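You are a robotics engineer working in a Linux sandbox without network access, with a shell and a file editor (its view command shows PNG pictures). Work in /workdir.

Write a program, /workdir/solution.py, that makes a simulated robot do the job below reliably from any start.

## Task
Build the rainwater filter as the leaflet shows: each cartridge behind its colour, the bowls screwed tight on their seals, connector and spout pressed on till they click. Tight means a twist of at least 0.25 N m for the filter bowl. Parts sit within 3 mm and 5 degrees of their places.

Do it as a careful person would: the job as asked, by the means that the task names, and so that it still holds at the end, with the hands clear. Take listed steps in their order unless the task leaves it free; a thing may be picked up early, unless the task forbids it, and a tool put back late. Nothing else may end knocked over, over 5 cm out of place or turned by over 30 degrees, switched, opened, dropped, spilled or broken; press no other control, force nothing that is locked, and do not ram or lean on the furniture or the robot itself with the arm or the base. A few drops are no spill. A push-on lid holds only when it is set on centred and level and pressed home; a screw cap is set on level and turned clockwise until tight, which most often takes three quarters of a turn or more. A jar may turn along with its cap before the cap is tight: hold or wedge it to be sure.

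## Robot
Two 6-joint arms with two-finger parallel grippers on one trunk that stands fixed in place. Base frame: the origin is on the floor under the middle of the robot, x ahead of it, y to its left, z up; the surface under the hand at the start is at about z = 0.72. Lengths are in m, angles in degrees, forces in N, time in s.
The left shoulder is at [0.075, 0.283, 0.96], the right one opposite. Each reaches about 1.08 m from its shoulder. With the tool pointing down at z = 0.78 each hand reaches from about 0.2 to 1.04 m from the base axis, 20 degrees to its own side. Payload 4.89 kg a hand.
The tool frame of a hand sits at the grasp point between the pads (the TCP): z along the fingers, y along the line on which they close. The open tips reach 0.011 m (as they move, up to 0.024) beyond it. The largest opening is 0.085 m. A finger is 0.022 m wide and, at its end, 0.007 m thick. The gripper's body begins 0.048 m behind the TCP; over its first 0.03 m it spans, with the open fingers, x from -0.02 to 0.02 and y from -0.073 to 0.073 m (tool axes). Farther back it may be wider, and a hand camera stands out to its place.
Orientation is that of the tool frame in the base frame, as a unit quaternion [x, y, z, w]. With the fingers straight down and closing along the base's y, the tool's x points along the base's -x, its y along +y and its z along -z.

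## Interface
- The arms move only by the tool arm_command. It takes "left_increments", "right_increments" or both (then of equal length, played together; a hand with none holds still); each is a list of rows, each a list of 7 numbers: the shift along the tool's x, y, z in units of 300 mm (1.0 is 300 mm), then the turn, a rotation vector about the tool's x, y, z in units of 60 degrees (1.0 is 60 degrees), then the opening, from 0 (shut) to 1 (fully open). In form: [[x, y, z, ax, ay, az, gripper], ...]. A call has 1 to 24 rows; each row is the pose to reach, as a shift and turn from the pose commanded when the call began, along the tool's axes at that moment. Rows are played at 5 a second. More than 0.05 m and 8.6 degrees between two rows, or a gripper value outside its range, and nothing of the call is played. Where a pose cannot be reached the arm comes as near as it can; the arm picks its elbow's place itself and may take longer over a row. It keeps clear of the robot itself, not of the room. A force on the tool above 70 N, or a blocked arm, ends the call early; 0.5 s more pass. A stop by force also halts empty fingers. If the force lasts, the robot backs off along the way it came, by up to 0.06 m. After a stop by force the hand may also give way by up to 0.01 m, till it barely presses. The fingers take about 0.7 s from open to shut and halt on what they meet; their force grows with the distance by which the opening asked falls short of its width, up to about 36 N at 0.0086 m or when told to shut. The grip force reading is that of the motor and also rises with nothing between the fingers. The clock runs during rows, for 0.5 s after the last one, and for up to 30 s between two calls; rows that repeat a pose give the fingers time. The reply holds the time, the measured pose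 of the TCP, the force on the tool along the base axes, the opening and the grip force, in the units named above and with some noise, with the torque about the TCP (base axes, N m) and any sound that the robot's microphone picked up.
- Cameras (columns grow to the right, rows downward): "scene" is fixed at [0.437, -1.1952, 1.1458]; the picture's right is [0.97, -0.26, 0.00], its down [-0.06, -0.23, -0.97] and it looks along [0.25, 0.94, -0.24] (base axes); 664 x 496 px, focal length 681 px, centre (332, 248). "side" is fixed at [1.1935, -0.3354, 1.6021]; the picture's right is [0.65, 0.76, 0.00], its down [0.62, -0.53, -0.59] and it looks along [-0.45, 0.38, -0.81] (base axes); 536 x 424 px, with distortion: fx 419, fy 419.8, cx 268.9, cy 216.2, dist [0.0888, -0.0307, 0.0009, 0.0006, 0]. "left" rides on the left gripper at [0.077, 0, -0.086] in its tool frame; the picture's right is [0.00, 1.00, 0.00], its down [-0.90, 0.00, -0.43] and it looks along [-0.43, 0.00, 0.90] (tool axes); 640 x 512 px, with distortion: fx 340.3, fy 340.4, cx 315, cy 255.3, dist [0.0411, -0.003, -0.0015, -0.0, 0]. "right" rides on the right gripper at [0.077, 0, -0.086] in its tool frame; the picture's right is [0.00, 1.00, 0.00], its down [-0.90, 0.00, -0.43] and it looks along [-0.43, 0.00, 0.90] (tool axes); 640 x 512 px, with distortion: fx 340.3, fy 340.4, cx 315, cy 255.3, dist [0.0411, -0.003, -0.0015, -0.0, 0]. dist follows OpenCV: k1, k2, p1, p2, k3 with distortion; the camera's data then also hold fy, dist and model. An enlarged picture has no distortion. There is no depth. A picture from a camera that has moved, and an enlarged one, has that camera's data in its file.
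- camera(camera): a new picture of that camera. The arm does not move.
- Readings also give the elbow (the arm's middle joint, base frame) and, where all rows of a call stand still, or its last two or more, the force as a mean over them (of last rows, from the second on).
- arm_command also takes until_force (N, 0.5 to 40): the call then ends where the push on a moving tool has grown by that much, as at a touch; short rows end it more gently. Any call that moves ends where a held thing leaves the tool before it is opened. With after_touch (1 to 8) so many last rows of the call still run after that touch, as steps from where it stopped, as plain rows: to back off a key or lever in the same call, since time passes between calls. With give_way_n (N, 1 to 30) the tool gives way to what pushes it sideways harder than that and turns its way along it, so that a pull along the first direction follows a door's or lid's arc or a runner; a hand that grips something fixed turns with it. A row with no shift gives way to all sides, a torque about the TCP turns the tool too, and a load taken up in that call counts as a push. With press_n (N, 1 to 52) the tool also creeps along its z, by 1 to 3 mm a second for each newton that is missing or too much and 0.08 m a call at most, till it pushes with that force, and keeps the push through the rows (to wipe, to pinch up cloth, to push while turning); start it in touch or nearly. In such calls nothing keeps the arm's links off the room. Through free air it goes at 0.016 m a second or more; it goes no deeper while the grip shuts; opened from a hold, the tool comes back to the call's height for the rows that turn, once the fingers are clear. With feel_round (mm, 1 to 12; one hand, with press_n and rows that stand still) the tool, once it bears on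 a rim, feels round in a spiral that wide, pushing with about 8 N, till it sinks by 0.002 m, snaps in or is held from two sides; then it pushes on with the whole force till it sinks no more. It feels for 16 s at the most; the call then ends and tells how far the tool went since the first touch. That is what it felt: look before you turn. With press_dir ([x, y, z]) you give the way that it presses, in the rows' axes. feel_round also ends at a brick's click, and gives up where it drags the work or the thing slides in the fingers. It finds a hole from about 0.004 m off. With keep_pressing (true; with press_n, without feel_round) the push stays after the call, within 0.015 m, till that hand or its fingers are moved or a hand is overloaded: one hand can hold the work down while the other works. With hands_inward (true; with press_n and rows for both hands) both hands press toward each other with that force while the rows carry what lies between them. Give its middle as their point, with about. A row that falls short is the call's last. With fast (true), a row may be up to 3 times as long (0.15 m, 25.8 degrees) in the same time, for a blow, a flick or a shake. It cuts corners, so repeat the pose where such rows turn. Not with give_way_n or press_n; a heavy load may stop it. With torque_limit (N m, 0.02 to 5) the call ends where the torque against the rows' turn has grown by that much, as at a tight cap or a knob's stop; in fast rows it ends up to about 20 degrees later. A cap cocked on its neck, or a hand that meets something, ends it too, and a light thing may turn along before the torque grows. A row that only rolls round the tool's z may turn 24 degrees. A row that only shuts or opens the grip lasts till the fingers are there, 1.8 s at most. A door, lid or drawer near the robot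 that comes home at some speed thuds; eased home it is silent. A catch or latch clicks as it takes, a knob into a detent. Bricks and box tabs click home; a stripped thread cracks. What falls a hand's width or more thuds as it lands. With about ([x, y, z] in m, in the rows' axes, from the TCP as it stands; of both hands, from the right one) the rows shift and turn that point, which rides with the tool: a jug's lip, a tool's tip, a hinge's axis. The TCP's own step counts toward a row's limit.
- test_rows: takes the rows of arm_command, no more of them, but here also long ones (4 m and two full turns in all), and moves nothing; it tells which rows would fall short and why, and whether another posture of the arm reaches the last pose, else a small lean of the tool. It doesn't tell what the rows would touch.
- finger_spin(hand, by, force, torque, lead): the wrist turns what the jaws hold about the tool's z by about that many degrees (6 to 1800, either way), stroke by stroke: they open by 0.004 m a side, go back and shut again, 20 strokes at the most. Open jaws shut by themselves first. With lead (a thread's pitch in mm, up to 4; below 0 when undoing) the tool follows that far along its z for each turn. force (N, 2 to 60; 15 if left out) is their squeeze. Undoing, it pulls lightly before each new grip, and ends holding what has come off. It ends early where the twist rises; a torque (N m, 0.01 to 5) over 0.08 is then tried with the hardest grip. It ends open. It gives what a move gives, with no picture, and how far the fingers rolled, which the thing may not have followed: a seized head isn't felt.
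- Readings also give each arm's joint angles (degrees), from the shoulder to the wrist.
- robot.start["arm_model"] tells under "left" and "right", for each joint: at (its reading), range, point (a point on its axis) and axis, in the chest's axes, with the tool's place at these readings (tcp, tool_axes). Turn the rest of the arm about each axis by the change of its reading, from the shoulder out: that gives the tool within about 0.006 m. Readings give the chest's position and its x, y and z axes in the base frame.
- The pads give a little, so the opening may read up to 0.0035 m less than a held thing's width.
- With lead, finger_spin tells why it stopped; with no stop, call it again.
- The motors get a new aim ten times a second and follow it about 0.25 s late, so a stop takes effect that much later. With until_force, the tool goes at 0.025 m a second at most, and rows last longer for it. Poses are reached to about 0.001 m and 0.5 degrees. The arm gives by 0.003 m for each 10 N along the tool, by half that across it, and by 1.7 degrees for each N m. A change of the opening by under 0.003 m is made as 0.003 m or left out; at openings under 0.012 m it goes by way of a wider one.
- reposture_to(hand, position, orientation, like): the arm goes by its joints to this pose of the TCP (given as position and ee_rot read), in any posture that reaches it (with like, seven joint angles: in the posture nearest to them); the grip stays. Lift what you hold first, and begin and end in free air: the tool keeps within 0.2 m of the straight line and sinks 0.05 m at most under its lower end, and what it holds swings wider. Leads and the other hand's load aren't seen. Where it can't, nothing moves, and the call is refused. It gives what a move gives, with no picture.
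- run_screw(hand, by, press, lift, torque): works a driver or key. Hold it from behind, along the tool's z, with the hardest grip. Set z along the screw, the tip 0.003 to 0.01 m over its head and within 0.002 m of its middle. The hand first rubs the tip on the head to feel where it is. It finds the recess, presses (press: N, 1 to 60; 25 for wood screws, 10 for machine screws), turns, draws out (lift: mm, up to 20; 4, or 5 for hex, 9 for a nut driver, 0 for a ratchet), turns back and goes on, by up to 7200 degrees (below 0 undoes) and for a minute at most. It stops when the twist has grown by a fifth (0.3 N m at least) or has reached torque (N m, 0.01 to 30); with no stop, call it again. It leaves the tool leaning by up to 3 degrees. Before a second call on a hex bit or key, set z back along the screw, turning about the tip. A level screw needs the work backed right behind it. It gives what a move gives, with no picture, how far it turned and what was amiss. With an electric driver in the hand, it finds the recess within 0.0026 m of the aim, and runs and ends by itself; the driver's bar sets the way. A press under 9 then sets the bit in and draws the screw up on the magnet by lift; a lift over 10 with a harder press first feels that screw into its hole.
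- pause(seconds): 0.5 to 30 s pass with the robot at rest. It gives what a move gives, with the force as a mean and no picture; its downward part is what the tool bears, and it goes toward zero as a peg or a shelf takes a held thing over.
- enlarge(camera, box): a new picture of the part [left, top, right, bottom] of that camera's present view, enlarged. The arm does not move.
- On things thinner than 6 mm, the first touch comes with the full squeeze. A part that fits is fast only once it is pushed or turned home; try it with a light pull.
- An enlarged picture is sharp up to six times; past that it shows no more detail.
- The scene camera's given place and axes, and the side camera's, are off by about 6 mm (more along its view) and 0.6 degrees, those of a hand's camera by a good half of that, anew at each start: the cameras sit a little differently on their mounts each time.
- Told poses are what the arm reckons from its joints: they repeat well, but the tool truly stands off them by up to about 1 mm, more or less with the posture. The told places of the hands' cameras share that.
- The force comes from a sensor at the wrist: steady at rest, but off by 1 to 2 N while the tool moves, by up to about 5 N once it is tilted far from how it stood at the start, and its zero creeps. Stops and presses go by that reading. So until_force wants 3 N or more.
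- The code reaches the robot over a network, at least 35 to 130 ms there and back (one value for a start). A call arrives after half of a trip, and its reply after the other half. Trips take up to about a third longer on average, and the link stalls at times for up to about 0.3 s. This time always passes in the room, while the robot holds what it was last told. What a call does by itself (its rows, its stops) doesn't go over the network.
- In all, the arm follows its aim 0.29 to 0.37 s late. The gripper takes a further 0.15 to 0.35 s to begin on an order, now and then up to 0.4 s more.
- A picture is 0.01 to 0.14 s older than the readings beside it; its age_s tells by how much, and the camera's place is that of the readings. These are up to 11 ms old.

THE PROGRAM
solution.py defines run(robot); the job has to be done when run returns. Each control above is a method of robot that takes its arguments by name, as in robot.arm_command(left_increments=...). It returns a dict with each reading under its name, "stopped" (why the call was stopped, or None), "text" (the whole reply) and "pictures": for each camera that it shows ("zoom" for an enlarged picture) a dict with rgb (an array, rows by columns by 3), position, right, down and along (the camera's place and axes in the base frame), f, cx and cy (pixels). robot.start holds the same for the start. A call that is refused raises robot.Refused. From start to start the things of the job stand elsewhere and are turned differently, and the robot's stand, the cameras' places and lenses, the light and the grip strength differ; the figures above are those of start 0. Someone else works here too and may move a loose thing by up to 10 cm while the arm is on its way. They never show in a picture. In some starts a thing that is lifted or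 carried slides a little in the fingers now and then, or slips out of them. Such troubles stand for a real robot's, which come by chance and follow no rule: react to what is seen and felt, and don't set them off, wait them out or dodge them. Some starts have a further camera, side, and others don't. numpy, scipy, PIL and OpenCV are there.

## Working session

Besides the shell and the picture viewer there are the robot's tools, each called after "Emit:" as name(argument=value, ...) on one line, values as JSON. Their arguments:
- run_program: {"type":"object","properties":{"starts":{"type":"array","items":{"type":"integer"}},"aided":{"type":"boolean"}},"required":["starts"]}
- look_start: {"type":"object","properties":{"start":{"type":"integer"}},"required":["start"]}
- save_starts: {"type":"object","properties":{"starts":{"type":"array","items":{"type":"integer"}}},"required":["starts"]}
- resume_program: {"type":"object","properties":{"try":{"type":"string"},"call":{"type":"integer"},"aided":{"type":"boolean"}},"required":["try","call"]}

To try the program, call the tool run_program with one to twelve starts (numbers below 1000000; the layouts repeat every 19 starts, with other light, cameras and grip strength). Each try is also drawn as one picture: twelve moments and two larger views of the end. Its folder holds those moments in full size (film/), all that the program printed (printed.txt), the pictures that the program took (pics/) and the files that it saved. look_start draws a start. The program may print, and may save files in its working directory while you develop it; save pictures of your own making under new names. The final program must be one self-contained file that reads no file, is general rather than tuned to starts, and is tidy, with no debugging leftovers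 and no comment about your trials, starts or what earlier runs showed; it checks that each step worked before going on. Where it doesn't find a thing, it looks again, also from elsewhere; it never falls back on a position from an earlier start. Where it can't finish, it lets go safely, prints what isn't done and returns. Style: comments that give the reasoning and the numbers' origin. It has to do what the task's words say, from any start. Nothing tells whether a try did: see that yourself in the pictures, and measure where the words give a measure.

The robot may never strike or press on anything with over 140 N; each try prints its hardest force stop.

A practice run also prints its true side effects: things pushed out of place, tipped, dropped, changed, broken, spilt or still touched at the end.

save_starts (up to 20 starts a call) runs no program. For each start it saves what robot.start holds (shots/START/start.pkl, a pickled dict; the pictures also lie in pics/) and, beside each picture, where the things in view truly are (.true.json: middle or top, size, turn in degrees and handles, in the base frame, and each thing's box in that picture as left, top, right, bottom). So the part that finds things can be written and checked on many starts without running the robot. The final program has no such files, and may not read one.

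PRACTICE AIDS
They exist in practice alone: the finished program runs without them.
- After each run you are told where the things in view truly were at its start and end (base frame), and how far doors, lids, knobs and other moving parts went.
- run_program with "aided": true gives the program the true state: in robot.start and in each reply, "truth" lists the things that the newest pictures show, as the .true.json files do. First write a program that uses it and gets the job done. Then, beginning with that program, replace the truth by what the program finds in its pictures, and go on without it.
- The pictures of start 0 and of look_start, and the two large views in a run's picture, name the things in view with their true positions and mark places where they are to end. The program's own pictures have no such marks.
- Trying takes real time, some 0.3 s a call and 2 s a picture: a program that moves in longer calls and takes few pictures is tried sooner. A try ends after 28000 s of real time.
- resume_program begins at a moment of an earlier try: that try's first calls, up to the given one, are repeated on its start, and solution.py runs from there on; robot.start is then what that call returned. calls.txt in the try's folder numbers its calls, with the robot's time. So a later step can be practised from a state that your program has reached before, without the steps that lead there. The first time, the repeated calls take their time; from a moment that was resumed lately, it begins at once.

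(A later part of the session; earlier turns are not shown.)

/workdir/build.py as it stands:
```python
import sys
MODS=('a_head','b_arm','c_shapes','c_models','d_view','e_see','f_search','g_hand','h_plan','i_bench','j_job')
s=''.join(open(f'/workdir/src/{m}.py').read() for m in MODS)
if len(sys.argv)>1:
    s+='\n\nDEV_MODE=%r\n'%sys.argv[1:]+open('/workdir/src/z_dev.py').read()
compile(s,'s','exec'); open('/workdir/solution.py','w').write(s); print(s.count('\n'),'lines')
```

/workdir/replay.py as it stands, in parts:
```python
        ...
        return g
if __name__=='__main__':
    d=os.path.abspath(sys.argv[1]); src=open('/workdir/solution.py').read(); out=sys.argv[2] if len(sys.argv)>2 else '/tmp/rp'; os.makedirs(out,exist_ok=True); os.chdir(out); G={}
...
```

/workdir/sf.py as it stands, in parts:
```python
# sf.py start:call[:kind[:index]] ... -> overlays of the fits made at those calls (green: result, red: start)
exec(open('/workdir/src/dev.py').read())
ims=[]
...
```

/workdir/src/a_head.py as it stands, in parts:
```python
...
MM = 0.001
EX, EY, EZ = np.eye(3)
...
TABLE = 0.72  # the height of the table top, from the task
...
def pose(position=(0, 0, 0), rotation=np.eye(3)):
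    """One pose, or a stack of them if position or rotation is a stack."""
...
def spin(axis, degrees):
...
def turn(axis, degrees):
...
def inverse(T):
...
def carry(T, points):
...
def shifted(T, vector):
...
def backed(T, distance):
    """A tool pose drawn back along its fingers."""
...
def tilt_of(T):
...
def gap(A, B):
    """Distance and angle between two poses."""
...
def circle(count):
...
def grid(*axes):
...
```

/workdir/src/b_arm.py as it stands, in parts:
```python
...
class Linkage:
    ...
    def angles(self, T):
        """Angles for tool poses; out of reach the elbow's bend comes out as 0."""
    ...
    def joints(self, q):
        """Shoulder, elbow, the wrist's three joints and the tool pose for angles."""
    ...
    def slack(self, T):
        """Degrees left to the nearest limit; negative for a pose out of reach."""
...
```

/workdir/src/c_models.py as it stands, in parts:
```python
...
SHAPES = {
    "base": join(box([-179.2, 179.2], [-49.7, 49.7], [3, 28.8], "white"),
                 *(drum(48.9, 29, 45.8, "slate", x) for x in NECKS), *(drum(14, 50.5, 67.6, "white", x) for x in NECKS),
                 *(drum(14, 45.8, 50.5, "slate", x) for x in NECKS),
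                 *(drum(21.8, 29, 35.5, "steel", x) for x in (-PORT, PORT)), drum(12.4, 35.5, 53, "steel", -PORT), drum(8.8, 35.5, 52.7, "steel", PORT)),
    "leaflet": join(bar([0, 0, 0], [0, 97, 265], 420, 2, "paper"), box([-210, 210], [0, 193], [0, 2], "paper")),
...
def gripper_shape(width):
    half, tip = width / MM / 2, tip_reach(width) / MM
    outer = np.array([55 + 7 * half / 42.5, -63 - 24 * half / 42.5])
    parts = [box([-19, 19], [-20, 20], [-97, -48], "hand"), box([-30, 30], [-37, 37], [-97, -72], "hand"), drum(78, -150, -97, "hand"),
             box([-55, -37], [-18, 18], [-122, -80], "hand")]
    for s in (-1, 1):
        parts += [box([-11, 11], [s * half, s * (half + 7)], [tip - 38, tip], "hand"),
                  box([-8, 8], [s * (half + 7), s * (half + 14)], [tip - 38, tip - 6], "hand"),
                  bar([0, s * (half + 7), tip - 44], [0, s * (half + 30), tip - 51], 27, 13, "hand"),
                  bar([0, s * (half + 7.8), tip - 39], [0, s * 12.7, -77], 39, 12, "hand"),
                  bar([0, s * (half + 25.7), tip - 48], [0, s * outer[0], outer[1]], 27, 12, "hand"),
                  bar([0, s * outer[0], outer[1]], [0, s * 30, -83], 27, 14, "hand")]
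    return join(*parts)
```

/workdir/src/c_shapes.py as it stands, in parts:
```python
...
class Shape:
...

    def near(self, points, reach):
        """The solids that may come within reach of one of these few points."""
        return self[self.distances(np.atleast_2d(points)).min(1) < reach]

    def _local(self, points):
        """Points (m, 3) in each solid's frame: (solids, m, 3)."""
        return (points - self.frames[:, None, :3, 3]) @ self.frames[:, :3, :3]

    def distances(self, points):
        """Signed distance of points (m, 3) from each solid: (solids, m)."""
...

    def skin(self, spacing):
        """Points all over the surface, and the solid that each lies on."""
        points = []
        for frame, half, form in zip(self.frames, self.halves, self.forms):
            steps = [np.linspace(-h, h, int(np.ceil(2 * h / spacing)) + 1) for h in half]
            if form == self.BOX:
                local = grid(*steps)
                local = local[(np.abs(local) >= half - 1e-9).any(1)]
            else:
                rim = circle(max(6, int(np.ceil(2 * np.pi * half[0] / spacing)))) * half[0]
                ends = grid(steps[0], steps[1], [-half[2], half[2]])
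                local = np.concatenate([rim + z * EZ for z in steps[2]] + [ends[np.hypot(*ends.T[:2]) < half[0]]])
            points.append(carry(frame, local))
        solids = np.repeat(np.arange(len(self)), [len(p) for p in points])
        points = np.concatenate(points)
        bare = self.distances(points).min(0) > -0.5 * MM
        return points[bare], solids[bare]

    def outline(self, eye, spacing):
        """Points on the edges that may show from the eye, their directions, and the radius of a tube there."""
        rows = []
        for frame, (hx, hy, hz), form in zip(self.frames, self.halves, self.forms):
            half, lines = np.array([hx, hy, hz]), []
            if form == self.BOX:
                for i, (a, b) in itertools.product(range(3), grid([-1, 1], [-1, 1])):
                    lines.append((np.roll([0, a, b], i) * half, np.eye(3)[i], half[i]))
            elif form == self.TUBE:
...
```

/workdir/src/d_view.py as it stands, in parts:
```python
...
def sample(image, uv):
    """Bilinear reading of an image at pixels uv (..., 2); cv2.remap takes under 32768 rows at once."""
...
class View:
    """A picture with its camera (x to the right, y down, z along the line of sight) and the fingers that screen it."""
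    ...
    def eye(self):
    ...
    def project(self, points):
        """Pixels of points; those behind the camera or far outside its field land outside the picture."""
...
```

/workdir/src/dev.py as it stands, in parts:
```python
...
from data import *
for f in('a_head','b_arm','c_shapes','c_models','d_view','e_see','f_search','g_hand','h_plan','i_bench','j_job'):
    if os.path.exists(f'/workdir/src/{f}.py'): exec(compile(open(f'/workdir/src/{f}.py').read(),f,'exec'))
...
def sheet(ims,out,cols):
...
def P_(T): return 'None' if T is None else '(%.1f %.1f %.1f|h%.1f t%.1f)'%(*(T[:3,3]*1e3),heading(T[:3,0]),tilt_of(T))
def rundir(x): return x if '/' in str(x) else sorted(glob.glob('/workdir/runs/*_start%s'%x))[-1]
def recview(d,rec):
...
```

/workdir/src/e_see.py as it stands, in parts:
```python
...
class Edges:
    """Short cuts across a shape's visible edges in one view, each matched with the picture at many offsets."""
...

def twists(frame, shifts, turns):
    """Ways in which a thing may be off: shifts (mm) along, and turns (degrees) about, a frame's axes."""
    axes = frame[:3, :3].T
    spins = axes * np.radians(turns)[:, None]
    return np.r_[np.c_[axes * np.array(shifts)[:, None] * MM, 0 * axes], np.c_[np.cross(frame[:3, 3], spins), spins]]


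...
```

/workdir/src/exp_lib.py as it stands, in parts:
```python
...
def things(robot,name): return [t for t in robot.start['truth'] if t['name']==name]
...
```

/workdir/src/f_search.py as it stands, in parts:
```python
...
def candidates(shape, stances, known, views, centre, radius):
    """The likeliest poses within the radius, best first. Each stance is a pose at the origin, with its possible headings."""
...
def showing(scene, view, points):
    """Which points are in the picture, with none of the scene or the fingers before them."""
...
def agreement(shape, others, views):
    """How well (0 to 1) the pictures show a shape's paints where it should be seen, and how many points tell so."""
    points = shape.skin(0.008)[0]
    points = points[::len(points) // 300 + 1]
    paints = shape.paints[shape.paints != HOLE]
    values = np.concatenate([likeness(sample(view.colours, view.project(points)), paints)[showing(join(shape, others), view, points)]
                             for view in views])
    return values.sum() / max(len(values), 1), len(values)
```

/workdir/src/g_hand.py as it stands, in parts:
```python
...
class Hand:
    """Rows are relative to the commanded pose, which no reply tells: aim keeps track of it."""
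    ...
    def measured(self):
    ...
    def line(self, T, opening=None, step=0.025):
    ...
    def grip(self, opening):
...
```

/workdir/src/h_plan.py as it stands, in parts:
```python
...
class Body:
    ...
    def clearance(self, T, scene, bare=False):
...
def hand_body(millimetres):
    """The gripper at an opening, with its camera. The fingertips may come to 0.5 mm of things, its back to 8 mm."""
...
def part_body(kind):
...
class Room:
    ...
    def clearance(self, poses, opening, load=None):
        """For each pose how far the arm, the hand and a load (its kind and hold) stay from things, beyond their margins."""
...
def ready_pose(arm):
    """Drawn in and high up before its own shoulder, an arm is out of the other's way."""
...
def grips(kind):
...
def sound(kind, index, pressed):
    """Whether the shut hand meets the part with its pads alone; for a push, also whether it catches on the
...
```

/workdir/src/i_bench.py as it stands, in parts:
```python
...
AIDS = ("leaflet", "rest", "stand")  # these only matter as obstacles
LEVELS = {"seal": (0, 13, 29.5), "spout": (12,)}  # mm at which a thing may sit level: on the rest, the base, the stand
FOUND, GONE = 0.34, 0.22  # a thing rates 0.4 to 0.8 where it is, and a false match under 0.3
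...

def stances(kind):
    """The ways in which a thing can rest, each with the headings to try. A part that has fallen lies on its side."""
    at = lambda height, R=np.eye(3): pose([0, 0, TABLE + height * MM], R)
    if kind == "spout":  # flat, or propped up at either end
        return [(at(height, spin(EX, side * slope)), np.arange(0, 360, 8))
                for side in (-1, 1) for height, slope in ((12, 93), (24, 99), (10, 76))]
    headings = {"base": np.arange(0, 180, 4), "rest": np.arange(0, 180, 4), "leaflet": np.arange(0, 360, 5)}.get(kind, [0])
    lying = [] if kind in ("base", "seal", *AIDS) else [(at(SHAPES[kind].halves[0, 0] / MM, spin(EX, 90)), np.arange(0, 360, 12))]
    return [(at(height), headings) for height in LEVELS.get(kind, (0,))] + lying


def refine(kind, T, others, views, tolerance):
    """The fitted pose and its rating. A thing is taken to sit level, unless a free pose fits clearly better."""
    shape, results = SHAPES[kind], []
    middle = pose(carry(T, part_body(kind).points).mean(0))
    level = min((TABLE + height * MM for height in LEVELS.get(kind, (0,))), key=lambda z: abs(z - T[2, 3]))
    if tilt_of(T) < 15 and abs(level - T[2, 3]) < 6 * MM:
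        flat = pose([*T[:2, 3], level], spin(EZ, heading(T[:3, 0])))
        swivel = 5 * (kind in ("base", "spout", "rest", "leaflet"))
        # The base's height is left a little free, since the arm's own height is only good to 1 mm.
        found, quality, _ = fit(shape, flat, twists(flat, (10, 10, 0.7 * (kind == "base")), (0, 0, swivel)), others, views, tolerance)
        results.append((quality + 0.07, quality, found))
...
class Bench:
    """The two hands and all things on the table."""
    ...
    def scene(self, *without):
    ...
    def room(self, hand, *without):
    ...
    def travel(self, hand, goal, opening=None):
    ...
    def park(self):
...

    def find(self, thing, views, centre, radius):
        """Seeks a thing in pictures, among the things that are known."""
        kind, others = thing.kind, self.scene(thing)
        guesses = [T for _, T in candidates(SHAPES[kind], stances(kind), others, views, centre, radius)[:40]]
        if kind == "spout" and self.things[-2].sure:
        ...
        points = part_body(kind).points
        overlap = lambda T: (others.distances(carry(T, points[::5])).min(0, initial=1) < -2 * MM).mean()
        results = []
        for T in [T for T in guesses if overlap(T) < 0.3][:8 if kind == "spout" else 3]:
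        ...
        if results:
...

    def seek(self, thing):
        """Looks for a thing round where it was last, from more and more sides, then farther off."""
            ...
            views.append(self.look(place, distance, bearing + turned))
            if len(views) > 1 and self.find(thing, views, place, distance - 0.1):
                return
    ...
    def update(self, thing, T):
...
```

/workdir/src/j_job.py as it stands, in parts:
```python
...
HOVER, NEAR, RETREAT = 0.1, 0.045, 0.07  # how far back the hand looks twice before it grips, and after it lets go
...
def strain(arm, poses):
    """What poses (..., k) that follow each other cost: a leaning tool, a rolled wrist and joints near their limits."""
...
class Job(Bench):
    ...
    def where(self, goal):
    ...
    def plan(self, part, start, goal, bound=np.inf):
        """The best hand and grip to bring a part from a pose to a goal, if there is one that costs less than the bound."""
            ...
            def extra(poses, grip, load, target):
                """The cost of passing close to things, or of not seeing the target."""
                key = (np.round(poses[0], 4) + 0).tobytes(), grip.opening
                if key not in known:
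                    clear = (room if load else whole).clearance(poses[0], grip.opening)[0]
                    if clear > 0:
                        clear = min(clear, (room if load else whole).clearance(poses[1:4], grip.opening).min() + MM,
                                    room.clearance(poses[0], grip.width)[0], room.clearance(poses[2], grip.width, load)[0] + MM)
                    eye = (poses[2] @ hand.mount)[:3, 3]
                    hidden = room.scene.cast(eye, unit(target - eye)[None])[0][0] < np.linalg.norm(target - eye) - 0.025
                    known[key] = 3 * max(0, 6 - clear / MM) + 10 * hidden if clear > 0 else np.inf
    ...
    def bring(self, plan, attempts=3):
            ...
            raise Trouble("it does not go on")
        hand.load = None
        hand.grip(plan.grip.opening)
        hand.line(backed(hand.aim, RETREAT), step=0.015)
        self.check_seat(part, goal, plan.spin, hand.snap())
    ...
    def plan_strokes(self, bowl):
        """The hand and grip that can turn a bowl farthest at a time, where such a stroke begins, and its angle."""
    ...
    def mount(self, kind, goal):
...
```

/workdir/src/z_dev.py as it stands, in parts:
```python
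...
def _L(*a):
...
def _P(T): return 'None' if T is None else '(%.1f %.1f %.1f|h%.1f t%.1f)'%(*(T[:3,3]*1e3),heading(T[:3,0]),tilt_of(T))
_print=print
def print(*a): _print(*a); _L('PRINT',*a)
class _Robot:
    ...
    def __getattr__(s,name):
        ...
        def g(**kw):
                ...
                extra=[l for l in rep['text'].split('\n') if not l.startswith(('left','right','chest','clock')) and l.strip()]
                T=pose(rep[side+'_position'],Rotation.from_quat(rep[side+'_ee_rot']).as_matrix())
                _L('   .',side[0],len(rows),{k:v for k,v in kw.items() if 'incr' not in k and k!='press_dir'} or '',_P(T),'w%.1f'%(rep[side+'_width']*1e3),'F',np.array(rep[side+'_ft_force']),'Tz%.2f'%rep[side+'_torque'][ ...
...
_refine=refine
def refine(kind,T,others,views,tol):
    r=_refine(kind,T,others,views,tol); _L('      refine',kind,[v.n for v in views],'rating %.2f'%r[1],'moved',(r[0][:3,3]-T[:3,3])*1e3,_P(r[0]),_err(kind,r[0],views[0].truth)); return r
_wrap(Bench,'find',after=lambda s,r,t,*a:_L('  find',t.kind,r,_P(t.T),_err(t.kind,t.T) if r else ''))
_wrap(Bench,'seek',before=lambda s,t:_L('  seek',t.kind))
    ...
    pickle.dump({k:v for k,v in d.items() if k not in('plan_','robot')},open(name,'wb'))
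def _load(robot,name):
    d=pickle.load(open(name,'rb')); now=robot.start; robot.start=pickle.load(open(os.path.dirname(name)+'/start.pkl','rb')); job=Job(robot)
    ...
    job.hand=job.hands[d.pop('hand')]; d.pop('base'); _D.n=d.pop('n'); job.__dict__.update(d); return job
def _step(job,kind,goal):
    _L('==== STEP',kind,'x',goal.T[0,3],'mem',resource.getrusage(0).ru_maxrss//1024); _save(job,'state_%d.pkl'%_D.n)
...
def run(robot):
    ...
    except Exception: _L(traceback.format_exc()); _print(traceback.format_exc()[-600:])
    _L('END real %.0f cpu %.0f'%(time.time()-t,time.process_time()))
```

View /workdir/v/a.png

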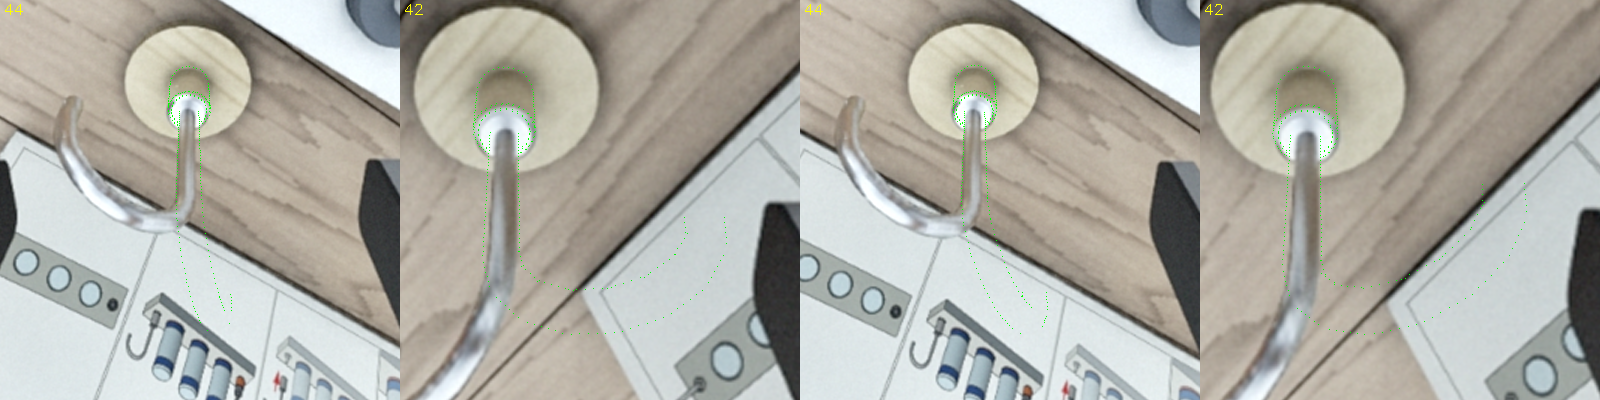

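```bash
cd /workdir; python3 - <<'E'
s=open('src/c_shapes.py').read()
old=s[s.index('    def skin(self'):s.index('    def outline(')]
new='''    def skin(self, spacing):
        """Points all over the surface, shuffled so that any slice of them is a fair sample."""
        points = []
        for frame, half, form in zip(self.frames, self.halves, self.forms):
            steps = [np.linspace(-h, h, int(np.ceil(2 * h / spacing)) + 1) for h in half]
            if form == self.BOX:
                local = grid(*steps)
                local = local[(np.abs(local) >= half - 1e-9).any(1)]
            else:
                rim = circle(max(6, int(np.ceil(2 * np.pi * half[0] / spacing)))) * half[0]
                ends = grid(steps[0], steps[1], [-half[2], half[2]])
                local = np.concatenate([rim + z * EZ for z in steps[2]] + [ends[np.hypot(*ends.T[:2]) < half[0]]])
            points.append(carry(frame, local))
        points = np.concatenate(points)
        return np.random.default_rng(0).permutation(points[self.distances(points).min(0) > -0.5 * MM])

'''
s=s.replace(old,new)
old=s[s.index('    def near(self'):s.index('    def _local(')]
s=s.replace(old,'')
open('src/c_shapes.py','w').write(s)
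import re,glob
for f in glob.glob('src/[e-jz]_*.py')+['src/dev.py']:
    s=open(f).read(); t=re.sub(r'(\.skin\([^()]*\))\[0\]',r'\1',s)
    if t!=s: open(f,'w').write(t)
s=open('src/f_search.py').read()
s=s.replace('''    points = shape.skin(0.008)
    points = points[::len(points) // 300 + 1]
''','''    points = shape.skin(0.008)[:300]
''')
open('src/f_search.py','w').write(s)
s=open('src/e_see.py').read()
s=s.replace('''def twists(frame''','''def resemblance(shape, others, views, tolerance):
    """How well (0 to 1) a shape's edges show in the pictures as it stands: a quick test of many guesses."""
    found = [Edges(shape, others, view, tolerance) for view in views]
    return sum(e.best(0 * e.steps, tolerance)[1] @ e.clear for e in found) / (sum(e.clear.sum() for e in found) + 5)


def twists(frame''')
open('src/e_see.py','w').write(s)
s=open('src/i_bench.py').read()
old=s[s.index('def stances(kind)'):s.index('def refine(')]
new='''def stances(kind):
    """The ways in which a thing can rest, each with the headings to try: first those as it was set down,
    then those of a part that has fallen. The spout lies flat, or propped up at either end."""
    at = lambda height, R=np.eye(3): pose([0, 0, TABLE + height * MM], R)
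    if kind == "spout":
        return [[(at(height, spin(EX, side * slope)), np.arange(0, 360, 8))
                 for side in (-1, 1) for height, slope in ((12, 93), (27, 100), (10, 76))]]
    headings = {"base": np.arange(0, 180, 4), "rest": np.arange(0, 180, 4), "leaflet": np.arange(0, 360, 5)}.get(kind, [0])
    level = [(at(height), headings) for height in LEVELS.get(kind, (0,))]
    if kind in ("base", "seal", *AIDS):
        return [level]
    return [level, [(at(SHAPES[kind].halves[0, 0] / MM, spin(EX, 90)), np.arange(0, 360, 12))]]


def best_views(kind, T, others, views):
    """The four pictures that show most of a thing from closest by."""
    points = carry(T, part_body(kind).points[:60])
    return sorted(views, key=lambda view: -showing(others, view, points).mean() ** 2 / np.linalg.norm(points.mean(0) - view.eye))[:4]


'''
s=s.replace(old,new)
old=s[s.index('    def find(self'):s.index('    def seek(self')]
new='''    def guesses(self, thing, views, centre, radius, fallen):
        """Lists of poses worth fitting, one for each way of resting. The spout may also stand on its stand, facing any way."""
        shape, others, stand = SHAPES[thing.kind], self.scene(thing), self.things[-2]
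        if thing.kind == "spout" and stand.sure:
            upright = stand.T @ pose([0, 0, 0.012]) @ turn(EZ, np.arange(0, 360, 8))
            best = best_views("spout", upright[0], others, views)
            yield sorted(upright, key=lambda T: -resemblance(shape[-8:].at(T), others, best, 3 * MM))[:2]
        for ways in stances(thing.kind)[:1 + fallen]:
            yield [T for _, T in candidates(shape, ways, others, views, centre, radius)[:40]]

    def find(self, thing, views, centre, radius, fallen=False):
        """Seeks a thing in pictures, among the things that are known."""
        kind, others = thing.kind, self.scene(thing)
        twins = [other.T for other in self.things if other.sure and other is not thing and other.kind == kind]

        def vacant(T, share):
            inside = others.distances(carry(T, part_body(kind).points[:200])).min(0, initial=1) < -2 * MM
            return inside.mean() < share and all(gap(T, twin)[0] > 0.02 for twin in twins)

        for guesses in self.guesses(thing, views, centre, radius, fallen):
            results = []
            for T in [T for T in guesses if vacant(T, 0.3)][:8 if kind == "spout" else 3]:
                best = best_views(kind, T, others, views)
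                T, rating = refine(kind, T, others, best, 0.012)
                if rating > FOUND and vacant(T, 0.1) and agreement(SHAPES[kind].at(T), others, best)[1] > 40:
                    results.append((rating, T, best))
            if results:
                _, T, best = max(results, key=lambda result: result[0])
                self.update(thing, T)
                thing.sure, thing.views = True, best[:2]
                return True
        return False

'''
s=s.replace(old,new)
s=s.replace("self.find(thing, views, place, distance - 0.1):","self.find(thing, views, place, distance - 0.1, fallen=len(views) > 2):")
s=s.replace("points[::5])\n                if showing","points[:200])\n                if showing")
open('src/i_bench.py','w').write(s)
s=open('src/z_dev.py').read()
s=s.replace("after=lambda s,r,t,*a:_L('  find'","after=lambda s,r,t,*a,**k:_L('  find'")
open('src/z_dev.py','w').write(s)
E
python3 build.py survey; python3 replay.py runs/014_start0; grep -E "find|Trace|Error|refine spout" /tmp/rp/log.txt | cut -c1-150
```

```text
1790 lines
  26    50   find base True (759.2 8.3 718.5|h163.1 t0.0) err [-1.8  0.3 -0.2] yaw 0.1 tilt 0.0
  26    50   find leaflet True (999.2 3.7 720.0|h-88.4 t0.0) err ?
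  26    50   find seal True (618.7 -217.8 733.0|h0.0 t0.0) err [-1.3  0.2  0.5] yaw 0.0 tilt 0.0
  26    50   find seal True (703.1 -225.8 733.0|h0.0 t0.0) err [-1.9  0.2  0.5] yaw 0.0 tilt 0.0
  26    50   find seal True (787.4 -233.9 733.0|h0.0 t0.0) err [-2.6  0.1  0.5] yaw 0.0 tilt 0.0
  26    50   find rest True (703.4 -224.9 720.0|h174.5 t0.0) err ?
  26    50   find bowl True (647.5 353.5 720.0|h0.0 t0.0) err [-1.5  0.5 -0.5] yaw 0.0 tilt 0.0
  26    50   find bowl True (738.6 378.5 720.0|h0.0 t0.0) err [-1.4  0.5 -0.5] yaw 0.0 tilt 0.0
  26    50   find bowl True (923.7 373.1 720.0|h0.0 t0.0) err [-0.3  1.1 -0.5] yaw 0.0 tilt 0.0
  26    50   find blue cartridge True (657.0 270.1 720.0|h0.0 t0.0) err [-2.1  0.1 -0.3] yaw 0.0 tilt 0.0
  26    50   find black cartridge True (735.9 209.1 720.0|h0.0 t0.0) err [-1.2  0.1 -0.3] yaw 0.0 tilt 0.0
  26    50   find white cartridge True (830.7 277.3 720.0|h0.0 t0.0) err [-2.4  0.3 -0.3] yaw 0.0 tilt 0.0
  26    50   find connector True (758.4 -403.1 720.0|h0.0 t0.0) err [-2.6  1.9  0.5] yaw 0.0 tilt 0.0
  26    50   find stand True (908.2 -156.9 720.0|h0.0 t0.0) err ?
  36   107       refine spout [36, 33] rating 0.05 moved [10.4 -0.6  0. ] (918.6 -157.5 732.0|h104.4 t0.0) err [-1.5 54.2 63.2] yaw 83.4 tilt 100.0
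  36   107       refine spout [36, 33] rating 0.04 moved [10.7 -0.6  0. ] (918.9 -157.4 732.0|h112.2 t0.0) err [-4.4 53.3 63.2] yaw 91.2 tilt 100.0
  36   107       refine spout [36, 33] rating 0.35 moved [-0.4 -1.5  5. ] (862.7 -138.3 752.0|h23.9 t102.7) err [-3.2  0.3  1.5] yaw 2.9 tilt 100.0
  36   107       refine spout [36, 33] rating 0.34 moved [-0.9 -4.7 -0.8] (872.2 -129.1 731.2|h17.0 t93.6) err [ 0.9  2.8 -8.5] yaw -4.0 tilt 100.0
  36   107       refine spout [36, 33] rating 0.20 moved [ 1.9 -1.3 -3.7] (997.6 -140.7 728.3|h152.1 t92.4) err [30.9  0.3 -8.4] yaw 131.1 tilt 100.0
  36   107       refine spout [36, 33] rating 0.18 moved [-1.5 -1.6  4. ] (971.7 -123.5 736.0|h169.8 t96.3) err [21.6  4.1 -5.3] yaw 148.8 tilt 100.0
  36   107       refine spout [36, 33] rating 0.19 moved [ 0.5 -0.  -6.8] (961.2 -116.9 725.2|h176.2 t90.5) err [ 18.3   6.6 -10.1] yaw 155.2 tilt 100
  36   107       refine spout [36, 33] rating 0.19 moved [-0.5 -1.2 -5.5] (947.7 -115.5 741.5|h-176.1 t98.7) err [13.2  5.4 -2.3] yaw 162.9 tilt 100.0
  36   107       refine spout [36, 33] rating 0.18 moved [-1.7 -2.6 -0.6] (896.4 -116.9 731.4|h1.5 t93.2) err [ 8.6  5.6 -7.8] yaw -19.5 tilt 100.0
  36   107       refine spout [36, 33] rating 0.18 moved [ 3.1 -1.5 -3.2] (963.7 -120.8 743.8|h174.6 t99.8) err [18.6  4.6 -1.3] yaw 153.6 tilt 100.0
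  36   107   find spout True (862.7 -138.3 752.0|h23.9 t102.7) err [-3.2  0.3  1.5] yaw 2.9 tilt 100.0
```

```bash
cd /workdir; cat > mock.py <<'E'
# offline planning on saved survey states: mock.py start...
import sys,os,glob,time,pickle
os.makedirs('/tmp/mk',exist_ok=True)
ARGS=sys.argv[1:]
MODS=('a_head','b_arm','c_shapes','c_models','d_view','e_see','f_search','g_hand','h_plan','i_bench','j_job')
for m in MODS: exec(compile(open(f'/workdir/src/{m}.py').read(),m,'exec'))
z=open('/workdir/src/z_dev.py').read(); exec(z[:z.index('_print=print')]); exec(z[z.index('def _load'):z.index('def _step')])
class Rb:
    class Refused(Exception): pass
    start=None
S=dict(rows=0,calls=0)
def play(h,poses,opening=None,**o):
    h.opening=h.opening if opening is None else opening
    P=np.r_[h.aim[None],poses]; d,a=gap(P[:-1],P[1:])
    if d.max()>0.05 or a.max()>8.6: print('   STEP',d.max(),a.max())
    if h.arm.slack(poses).min()<-3: print('   SLACK',h.arm.slack(poses).min(),h.arm.angles(poses)[h.arm.slack(poses).argmin()])
    h.aim=poses[-1]; S['rows']+=len(poses); S['calls']+=1
    h.reply=dict(h.reply); h.reply[h.side+'_position']=h.aim[:3,3]; h.reply[h.side+'_ee_rot']=Rotation.from_matrix(h.aim[:3,:3]).as_quat(); h.reply[h.side+'_width']=h.opening or S['w']
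    if h.load: h.load.T=h.measured@h.hold
    return False
Hand.play=play; Hand.snap=lambda h,*a:None
Bench.measure=Bench.review=Job.measure_hold=lambda *a,**k:None
agreement=lambda *a:(1,100)
def lower(s,hand,goal,target): hand.line(target(goal.release)); return True
Job.lower=lower
def check_seat(s,part,goal,spin,view):
    part.T=shifted(s.where(goal)@spin,(goal.release if goal.way in('screw','slide') else 0)*EZ)
    if goal.on_base and goal.way!='slide': part.seat=inverse(s.base.T)@part.T
Job.check_seat=check_seat
def screw(s,b):
    t=time.time(); hand,grip,first,sweep=s.plan_strokes(b); s.travel(hand,backed(b.T@turn(EZ,first)@grip.T,NEAR),grip.opening); S['line']+=' [%s%.0f/%d]'%(hand.side[0],180-tilt_of(grip.T),sweep); b.seat=shifted(b.seat,-0.009*EZ); s.update(s.base,s.base.T)
Job.screw=screw
_ch=Job.choose
def choose(s,k,g):
    t=time.time(); p=_ch(s,k,g); S['w']=p.grip.width; T=s.where(p.goal)@p.spin@p.grip.T
    S['line']+=' %s:%s%.0f(%.0f,%.0f)%s%s'%(p.part.kind[:3],p.hand.side[0],p.cost,180-tilt_of(p.part.T@p.grip.T),180-tilt_of(T),'' if p.goal is g else '>'+p.goal.way,' t%.0f'%(time.time()-t) if time.time()-t>3 else '')
    if k=='spout': S['line']+=' G'+_P(p.grip.T)
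    return p
Job.choose=choose
def load(a):
    d=sorted(x for x in glob.glob('/workdir/runs/*_start%s'%a) if glob.glob(x+'/state_*'))[-1]; f=min(glob.glob(d+'/state_*.pkl'),key=lambda f:int(f.split('_')[-1][:-4]))
    return _load(Rb(),f)
if __name__=='__main__':
  for a in ARGS:
    job=load(a); S.update(line='',rows=0,calls=0); t=time.time()
    try:
        for name,kind,goal in job.steps(job.colours): job.mount(kind,goal)
        job.park()
    except Trouble as e: S['line']+=' FAIL %s'%e
    print(a,int(a)%19,S['line'],'rows',S['rows'],'cpu %.0f'%(time.time()-t),flush=True)
E
timeout 500 python3 mock.py 0 2>&1 | tail -30 | cut -c1-900
```

```text
0 0  sea:r38(0,0)>set t20 sea:r37(0,0)>set t18 sea:r37(0,0)>set t17 sea:r37(0,0)>set t17 sea:r37(0,0)>set t17 sea:r37(0,0)>set t17 sea:r37(0,0)>set t16 sea:r37(0,0)>set t16 sea:r37(0,0)>set t18 FAIL the seal could not be fitted rows 488 cpu 157
```

```bash
cd /workdir; python3 - <<'E'
s=open('src/c_models.py').read()
s=s.replace("[s * (half + 7), s * (half + 14)], [tip - 38, tip - 6]","[s * (half + 7), s * (half + 13)], [tip - 38, tip - 6]")
open('src/c_models.py','w').write(s)
s=open('src/j_job.py').read()
old=s[s.index('                key = (np.round'):s.index('                    eye = (poses[2]')]
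new='''                key = (np.round(poses[0], 4) + 0).tobytes(), grip.opening
                if key not in known:
                    around, opening = (room, grip.width + 2 * MM) if load else (whole, grip.opening)
                    clear = around.clearance(poses[0], opening)[0]
                    if clear > 0:
                        clear = min(clear, around.clearance(poses[1:4], opening).min() + MM,
                                    room.clearance(poses[0], grip.width)[0], room.clearance(poses[2], grip.width, load)[0] + MM)
'''
s=s.replace(old,new)
s=s.replace('''        hand.load = None
        hand.grip(plan.grip.opening)
''','''        hand.load = None
        hand.grip(plan.grip.width + 5.2 * MM)  # no wider than needed: inside a seal the finger has the peg at its back
''')
open('src/j_job.py','w').write(s)
E
timeout 500 python3 mock.py 0 2>&1 | tail -30 | cut -c1-900
```

```text
spout: no hand can bring it there
spout: no hand can bring it there
spout: no hand can bring it there
spout: no hand can bring it there
spout: no hand can bring it there
spout: no hand can bring it there
spout: no hand can bring it there
spout: no hand can bring it there
spout: no hand can bring it there
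0 0  sea:r36(0,0) t3 sea:r37(0,0) sea:r36(0,0) whi:l35(8,8) blu:l2(0,0) bla:l1(0,0) bow:l37(8,8) [r0/330] bow:l27(0,0) [l0/330] bow:l12(0,0) [l0/330] con:r70(8,8) FAIL the spout could not be fitted rows 951 cpu 149
```

```bash
cd /workdir; cat > t21.py <<'E'
import sys; A=sys.argv[1]; sys.argv=sys.argv[:1]; __name__='x'
exec(open('mock.py').read())
job=load(A)
for name,kind,goal in job.steps(job.colours)[:-1]:
    t=[t for t in job.things if t.kind==kind and t.seat is None][0]; t.seat=goal.T; job.update(job.base,job.base.T)
name,kind,goal=job.steps(job.colours)[-1]; sp=job.things[-1]; print(_P(sp.T),sp.sure,sp.T[:3,2],_P(job.where(goal)))
for h in job.hands: h.aim=ready_pose(h.arm)
table=grips('spout'); G=np.array([g.T for g in table]); print(len(G))
for h in job.hands:
    picks=sp.T@G; picks=np.stack([picks, backed(picks, NEAR / 2), backed(picks, NEAR), backed(picks, HOVER), shifted(picks, 0.04 * EZ)], -3)
    c=strain(h.arm,picks); ok=np.isfinite(c); room=job.room(h,sp); whole=job.room(h)
    print(h.side,ok.sum(),[(h.arm.slack(picks[:,i])>0).sum() for i in range(5)])
    for g in np.argsort(c)[:ok.sum()][::max(1,ok.sum()//12)]:
        print(g,'%.0f'%c[g],_P(G[g]),sound('spout',g,False),sound('spout',g,True),whole.clearance(picks[g],table[g].opening)*1e3,room.clearance(picks[g,0],table[g].width)*1e3,room.clearance(picks[g,2],table[g].width,('spout',inverse(G[g])))*1e3)
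print(job.plan(sp,sp.T,goal) is not None)
for a in range(-120,121,20):
    stop=goal._replace(T=goal.T@turn(EZ,a),way='slide'); print(a,job.plan(sp,sp.T,stop) is not None,job.plan(sp,shifted(job.where(stop),0.004*EZ),goal) is not None,end=' | ')
E
python3 t21.py 0
```

```text
(862.8 -138.4 751.7|h23.9 t102.6) True [ 0.4 -0.9 -0.2] (610.4 53.6 754.1|h163.5 t0.0)
2196
left 0 [np.int64(0), np.int64(0), np.int64(14), np.int64(36), np.int64(0)]
right 369 [np.int64(472), np.int64(451), np.int64(429), np.int64(379), np.int64(473)]
1905 4 (31.8 20.9 121.3|h180.0 t75.3) False False [-5.3 -4.7 -4.1 20.  -5.3] [-5.3] [-4.1]
1123 20 (0.0 21.1 82.0|h-90.0 t90.0) True False [-28.7 -25.8  -3.7 -10.5  -7.8] [-28.7] [-3.7]
1375 23 (-4.4 20.7 92.0|h-78.0 t90.0) True False [-44.7 -49.3 -29.  -29.  -32.6] [-44.7] [-29.]
996 32 (-7.4 16.6 72.0|h-66.0 t90.0) True False [-33.6 -38.6 -43.5 -15.1 -33.6] [-33.6] [-43.5]
743 37 (-4.7 22.3 68.1|h-78.0 t105.0) True False [-74.  -53.7 -33.3 -50.6 -34. ] [-74.] [-33.3]
784 43 (-8.3 18.7 67.5|h-66.0 t105.0) True False [-78.6 -88.  -71.2 -54.4 -70.2] [-78.6] [-71.2]
1257 52 (-3.1 14.5 92.4|h102.0 t125.0) True False [-107.5  -91.   -87.7  -91.9  -67.5] [-107.5] [-87.7]
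948 52 (-3.3 15.4 81.1|h-78.0 t120.0) True False [-98.6 -81.  -63.3 -91.9 -58.6] [-98.6] [-63.3]
461 55 (-7.9 17.7 60.6|h114.0 t125.0) True True [-127.  -111.   -94.7  -83.2  -87.5] [-127.] [-94.7]
2084 57 (35.6 10.1 105.5|h180.0 t61.2) False False [-15.1  -7.   -2.5  20.   14.2] [-10.3] [15.5]
457 67 (-6.1 13.7 62.0|h114.0 t135.0) True True [-140.1 -126.2 -112.5 -132.2 -100.1] [-140.1] [-112.5]
359 74 (-6.8 15.3 63.7|h-66.0 t135.0) True True [-138.5 -124.7 -111.  -131.   -98.5] [-138.5] [-111.]
1591 93 (-10.5 10.8 125.7|h-0.0 t118.8) False False [-165.1 -176.5 -187.8 -199.7 -165.1] [-165.1] [-187.8]
False
-120 False True | -100 False True | -80 False True | -60 False True | -40 False True | -20 False True | 0 False True | 20 False True | 40 False True | 60 False True | 80 False True | 100 False True | 120 False True | 
```

```bash
cd /workdir; cat >> t21.py <<'E'
print()
h=job.hands[1]; room=job.room(h,sp); T=sp.T@G[1123]; print(_P(T),h.arm.angles(T),h.arm.tool,h.arm.wrist,h.arm.offset)
pl=h.arm.joints(h.arm.angles(T))[0]; print(pl*1e3)
D=room.scene.distances(pl); print(D.min(0)*1e3,D.argmin(0))
b=hand_body(22); D=room.scene.distances(carry(T,b.points)); i,j=np.unravel_index(D.argmin(),D.shape); print(D.min(),i,_P(room.scene.frames[i]),room.scene.halves[i]*1e3,b.points[j]*1e3)
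E
python3 t21.py 0 | tail -9; python3 sf.py 0:36:spout:2,3
```

```text
-120 False True | -100 False True | -80 False True | -60 False True | -40 False True | -20 False True | 0 False True | 20 False True | 40 False True | 60 False True | 80 False True | 100 False True | 120 False True | 
(897.2 -215.7 754.3|h-66.5 t167.2) [   1.7   68.7   38.    -6.8   10.9 -112.7] 0.24208322999999998 0.10002913913932611 0.13400524
[[  60.1 -420.   959.8]
 [ 455.7 -408.5 1114.5]
 [ 831.2 -397.5 1002.2]
 [ 827.3 -263.6 1002.2]
 [ 926.6 -260.7  990.4]]
[-70.  331.8 282.2 256.4 174.9] [103 103 100  76  14]
0.0010177715307940274 98 (908.2 -157.0 731.9|h0.0 t0.0) [36.  36.   0.1] [-11.  -18.   24.8]
spout (863.2 -137.0 744.0|h24.0 t99.0) (862.8 -138.4 751.7|h23.9 t102.6) q0.51 w182
spout (873.2 -124.5 732.0|h16.0 t93.0) (872.3 -129.1 731.2|h17.0 t93.6) q0.46 w213
```

View /workdir/v/a.png

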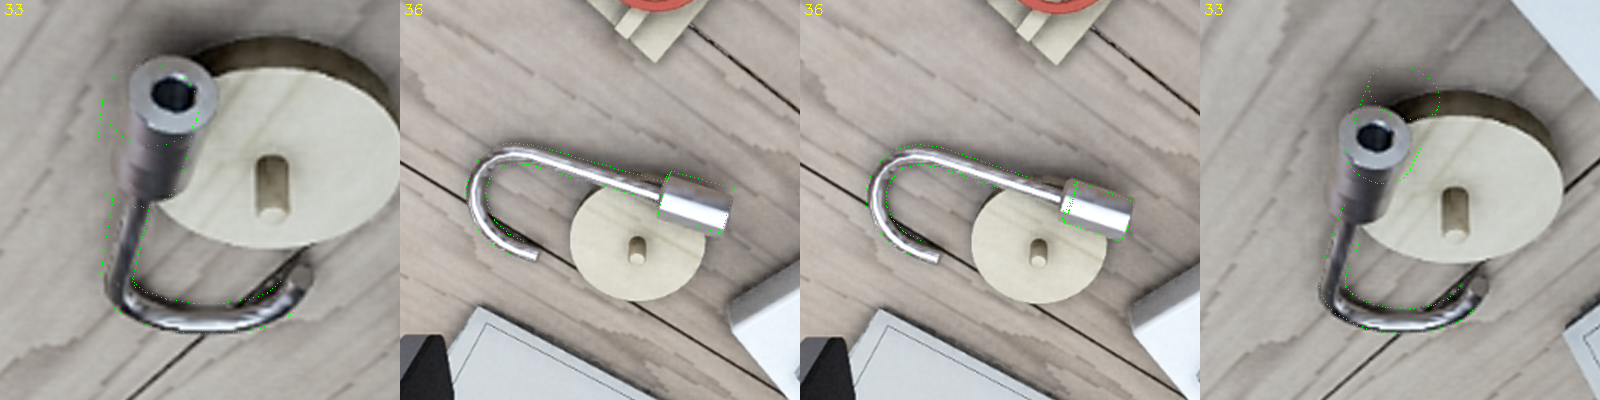

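```bash
cd /workdir; python3 mont.py v/a.png 3 600 450 shots/0/pics/*scene.png shots/2/pics/*scene.png shots/17/pics/*scene.png $(ls shots/{0,2,3,4,12,17}/pics/*side.png 2>/dev/null | head -3)
```

```text
(no output)
```

View /workdir/v/a.png

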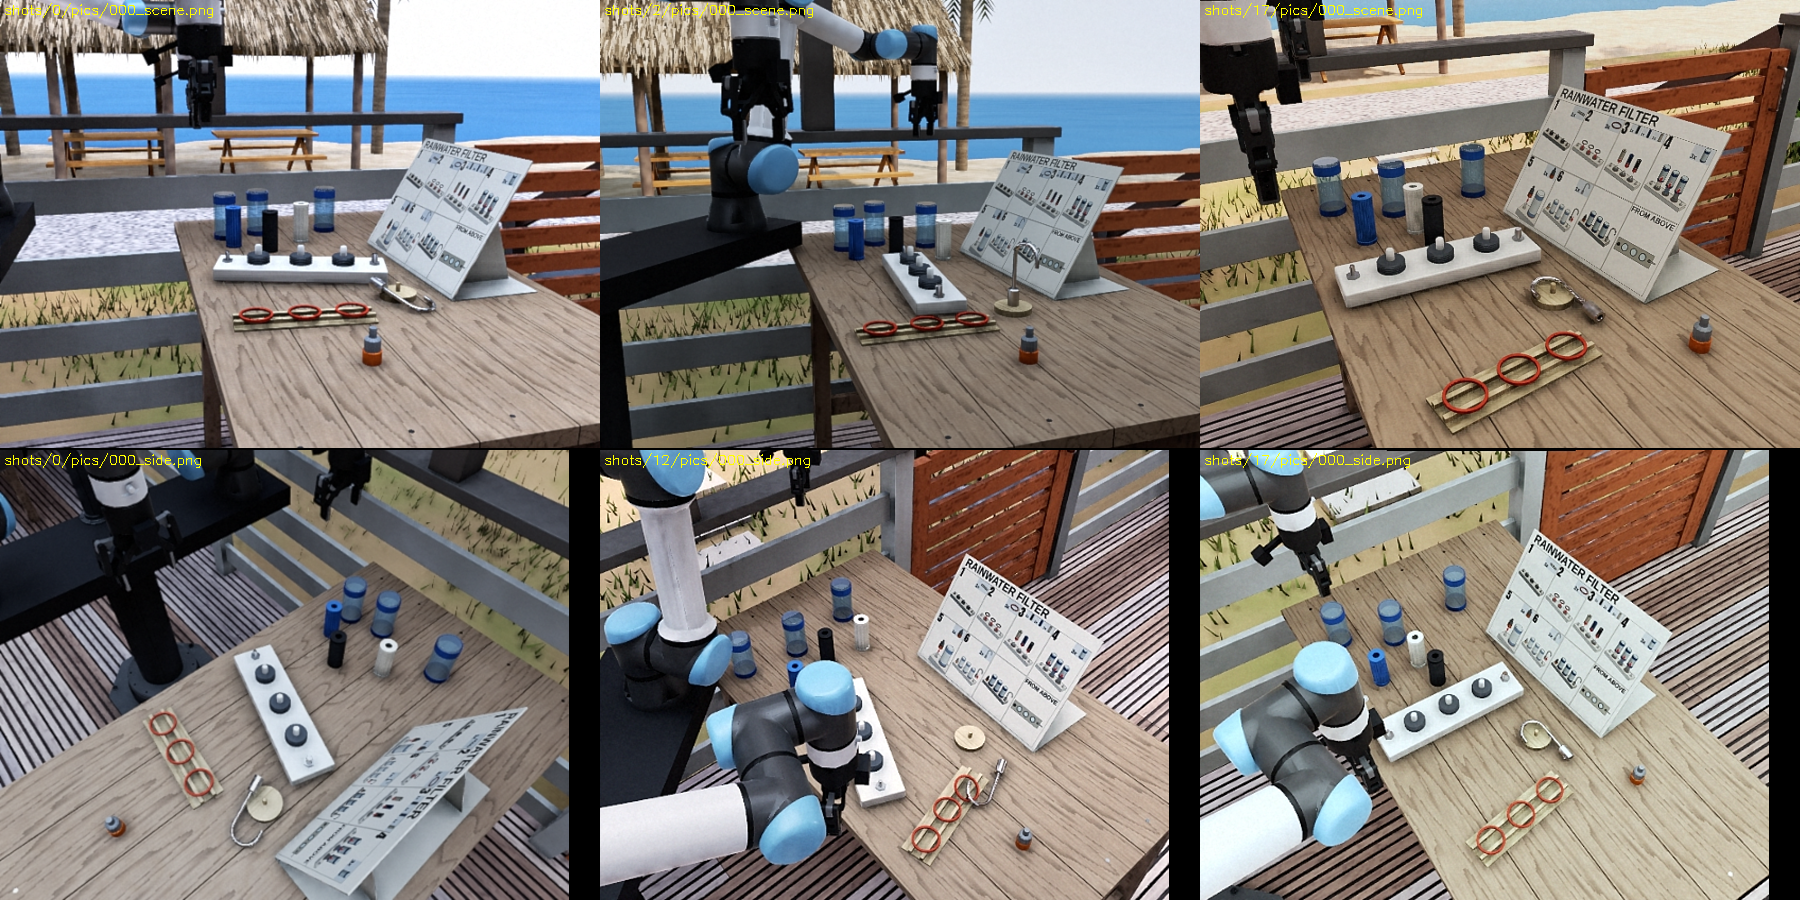

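```bash
cd /workdir; cat > t22.py <<'E'
exec(open('/workdir/src/dev.py').read())
ims=[]
for n in (0,12,17):
    st=pickle.load(open(f'shots/{n}/start.pkl','rb'))
    for cam in('side','scene'):
        v=View(st['pictures'][cam]); im=v.rgb[...,::-1].copy()
        tr=json.load(open(glob.glob(f'shots/{n}/pics/*{cam}.true.json')[0])); tr=tr if isinstance(tr,list) else tr['things']
        B=np.array([t['centre'] for t in tr if t['name']=='filter bowl']); yaw={0:0,12:38,17:0}[n]
        print(n,B[:,:2].tolist(),[(t['name'],t['centre'],t['yaw']) for t in tr if 'rest' in t['name']])
        R=spin(EZ,yaw); ymax=(B@R)[:,1].max()
        for dy,z,col in((0.1,0.72,(0,255,0)),(0.2,0.72,(0,255,255)),(0.2,1.01,(0,0,255)),(0.3,1.01,(255,0,255))):
            P=np.c_[np.arange(0,1.4,0.02),np.full(70,ymax+dy),np.full(70,z)]@R.T
            for i,u in enumerate(v.project(P)): cv2.circle(im,tuple(int(x) for x in u),3 if i%25==0 else 1,col,-1)
        ims.append(im)
sheet([cv2.resize(i,(600,460)) for i in ims[::2]+ims[1::2]],'v/a.png',3)
E
python3 t22.py | cut -c1-200
```

```text
0 [[0.649, 0.353], [0.74, 0.378], [0.924, 0.372]] [('seal rest', [0.705, -0.226, 0.726], -6.0)]
0 [[0.649, 0.353], [0.74, 0.378], [0.924, 0.372]] [('seal rest', [0.705, -0.226, 0.726], -6.0)]
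12 [[0.217, 0.571], [0.339, 0.66], [0.446, 0.814]] [('seal rest', [0.754, 0.178, 0.726], 59.0)]
12 [[0.217, 0.571], [0.339, 0.66], [0.446, 0.814]] [('seal rest', [0.754, 0.178, 0.726], 59.0)]
17 [[0.672, 0.336], [0.794, 0.267], [0.991, 0.284]] [('seal rest', [0.787, -0.32, 0.726], 8.0)]
17 [[0.672, 0.336], [0.794, 0.267], [0.991, 0.284]] [('seal rest', [0.787, -0.32, 0.726], 8.0)]
```

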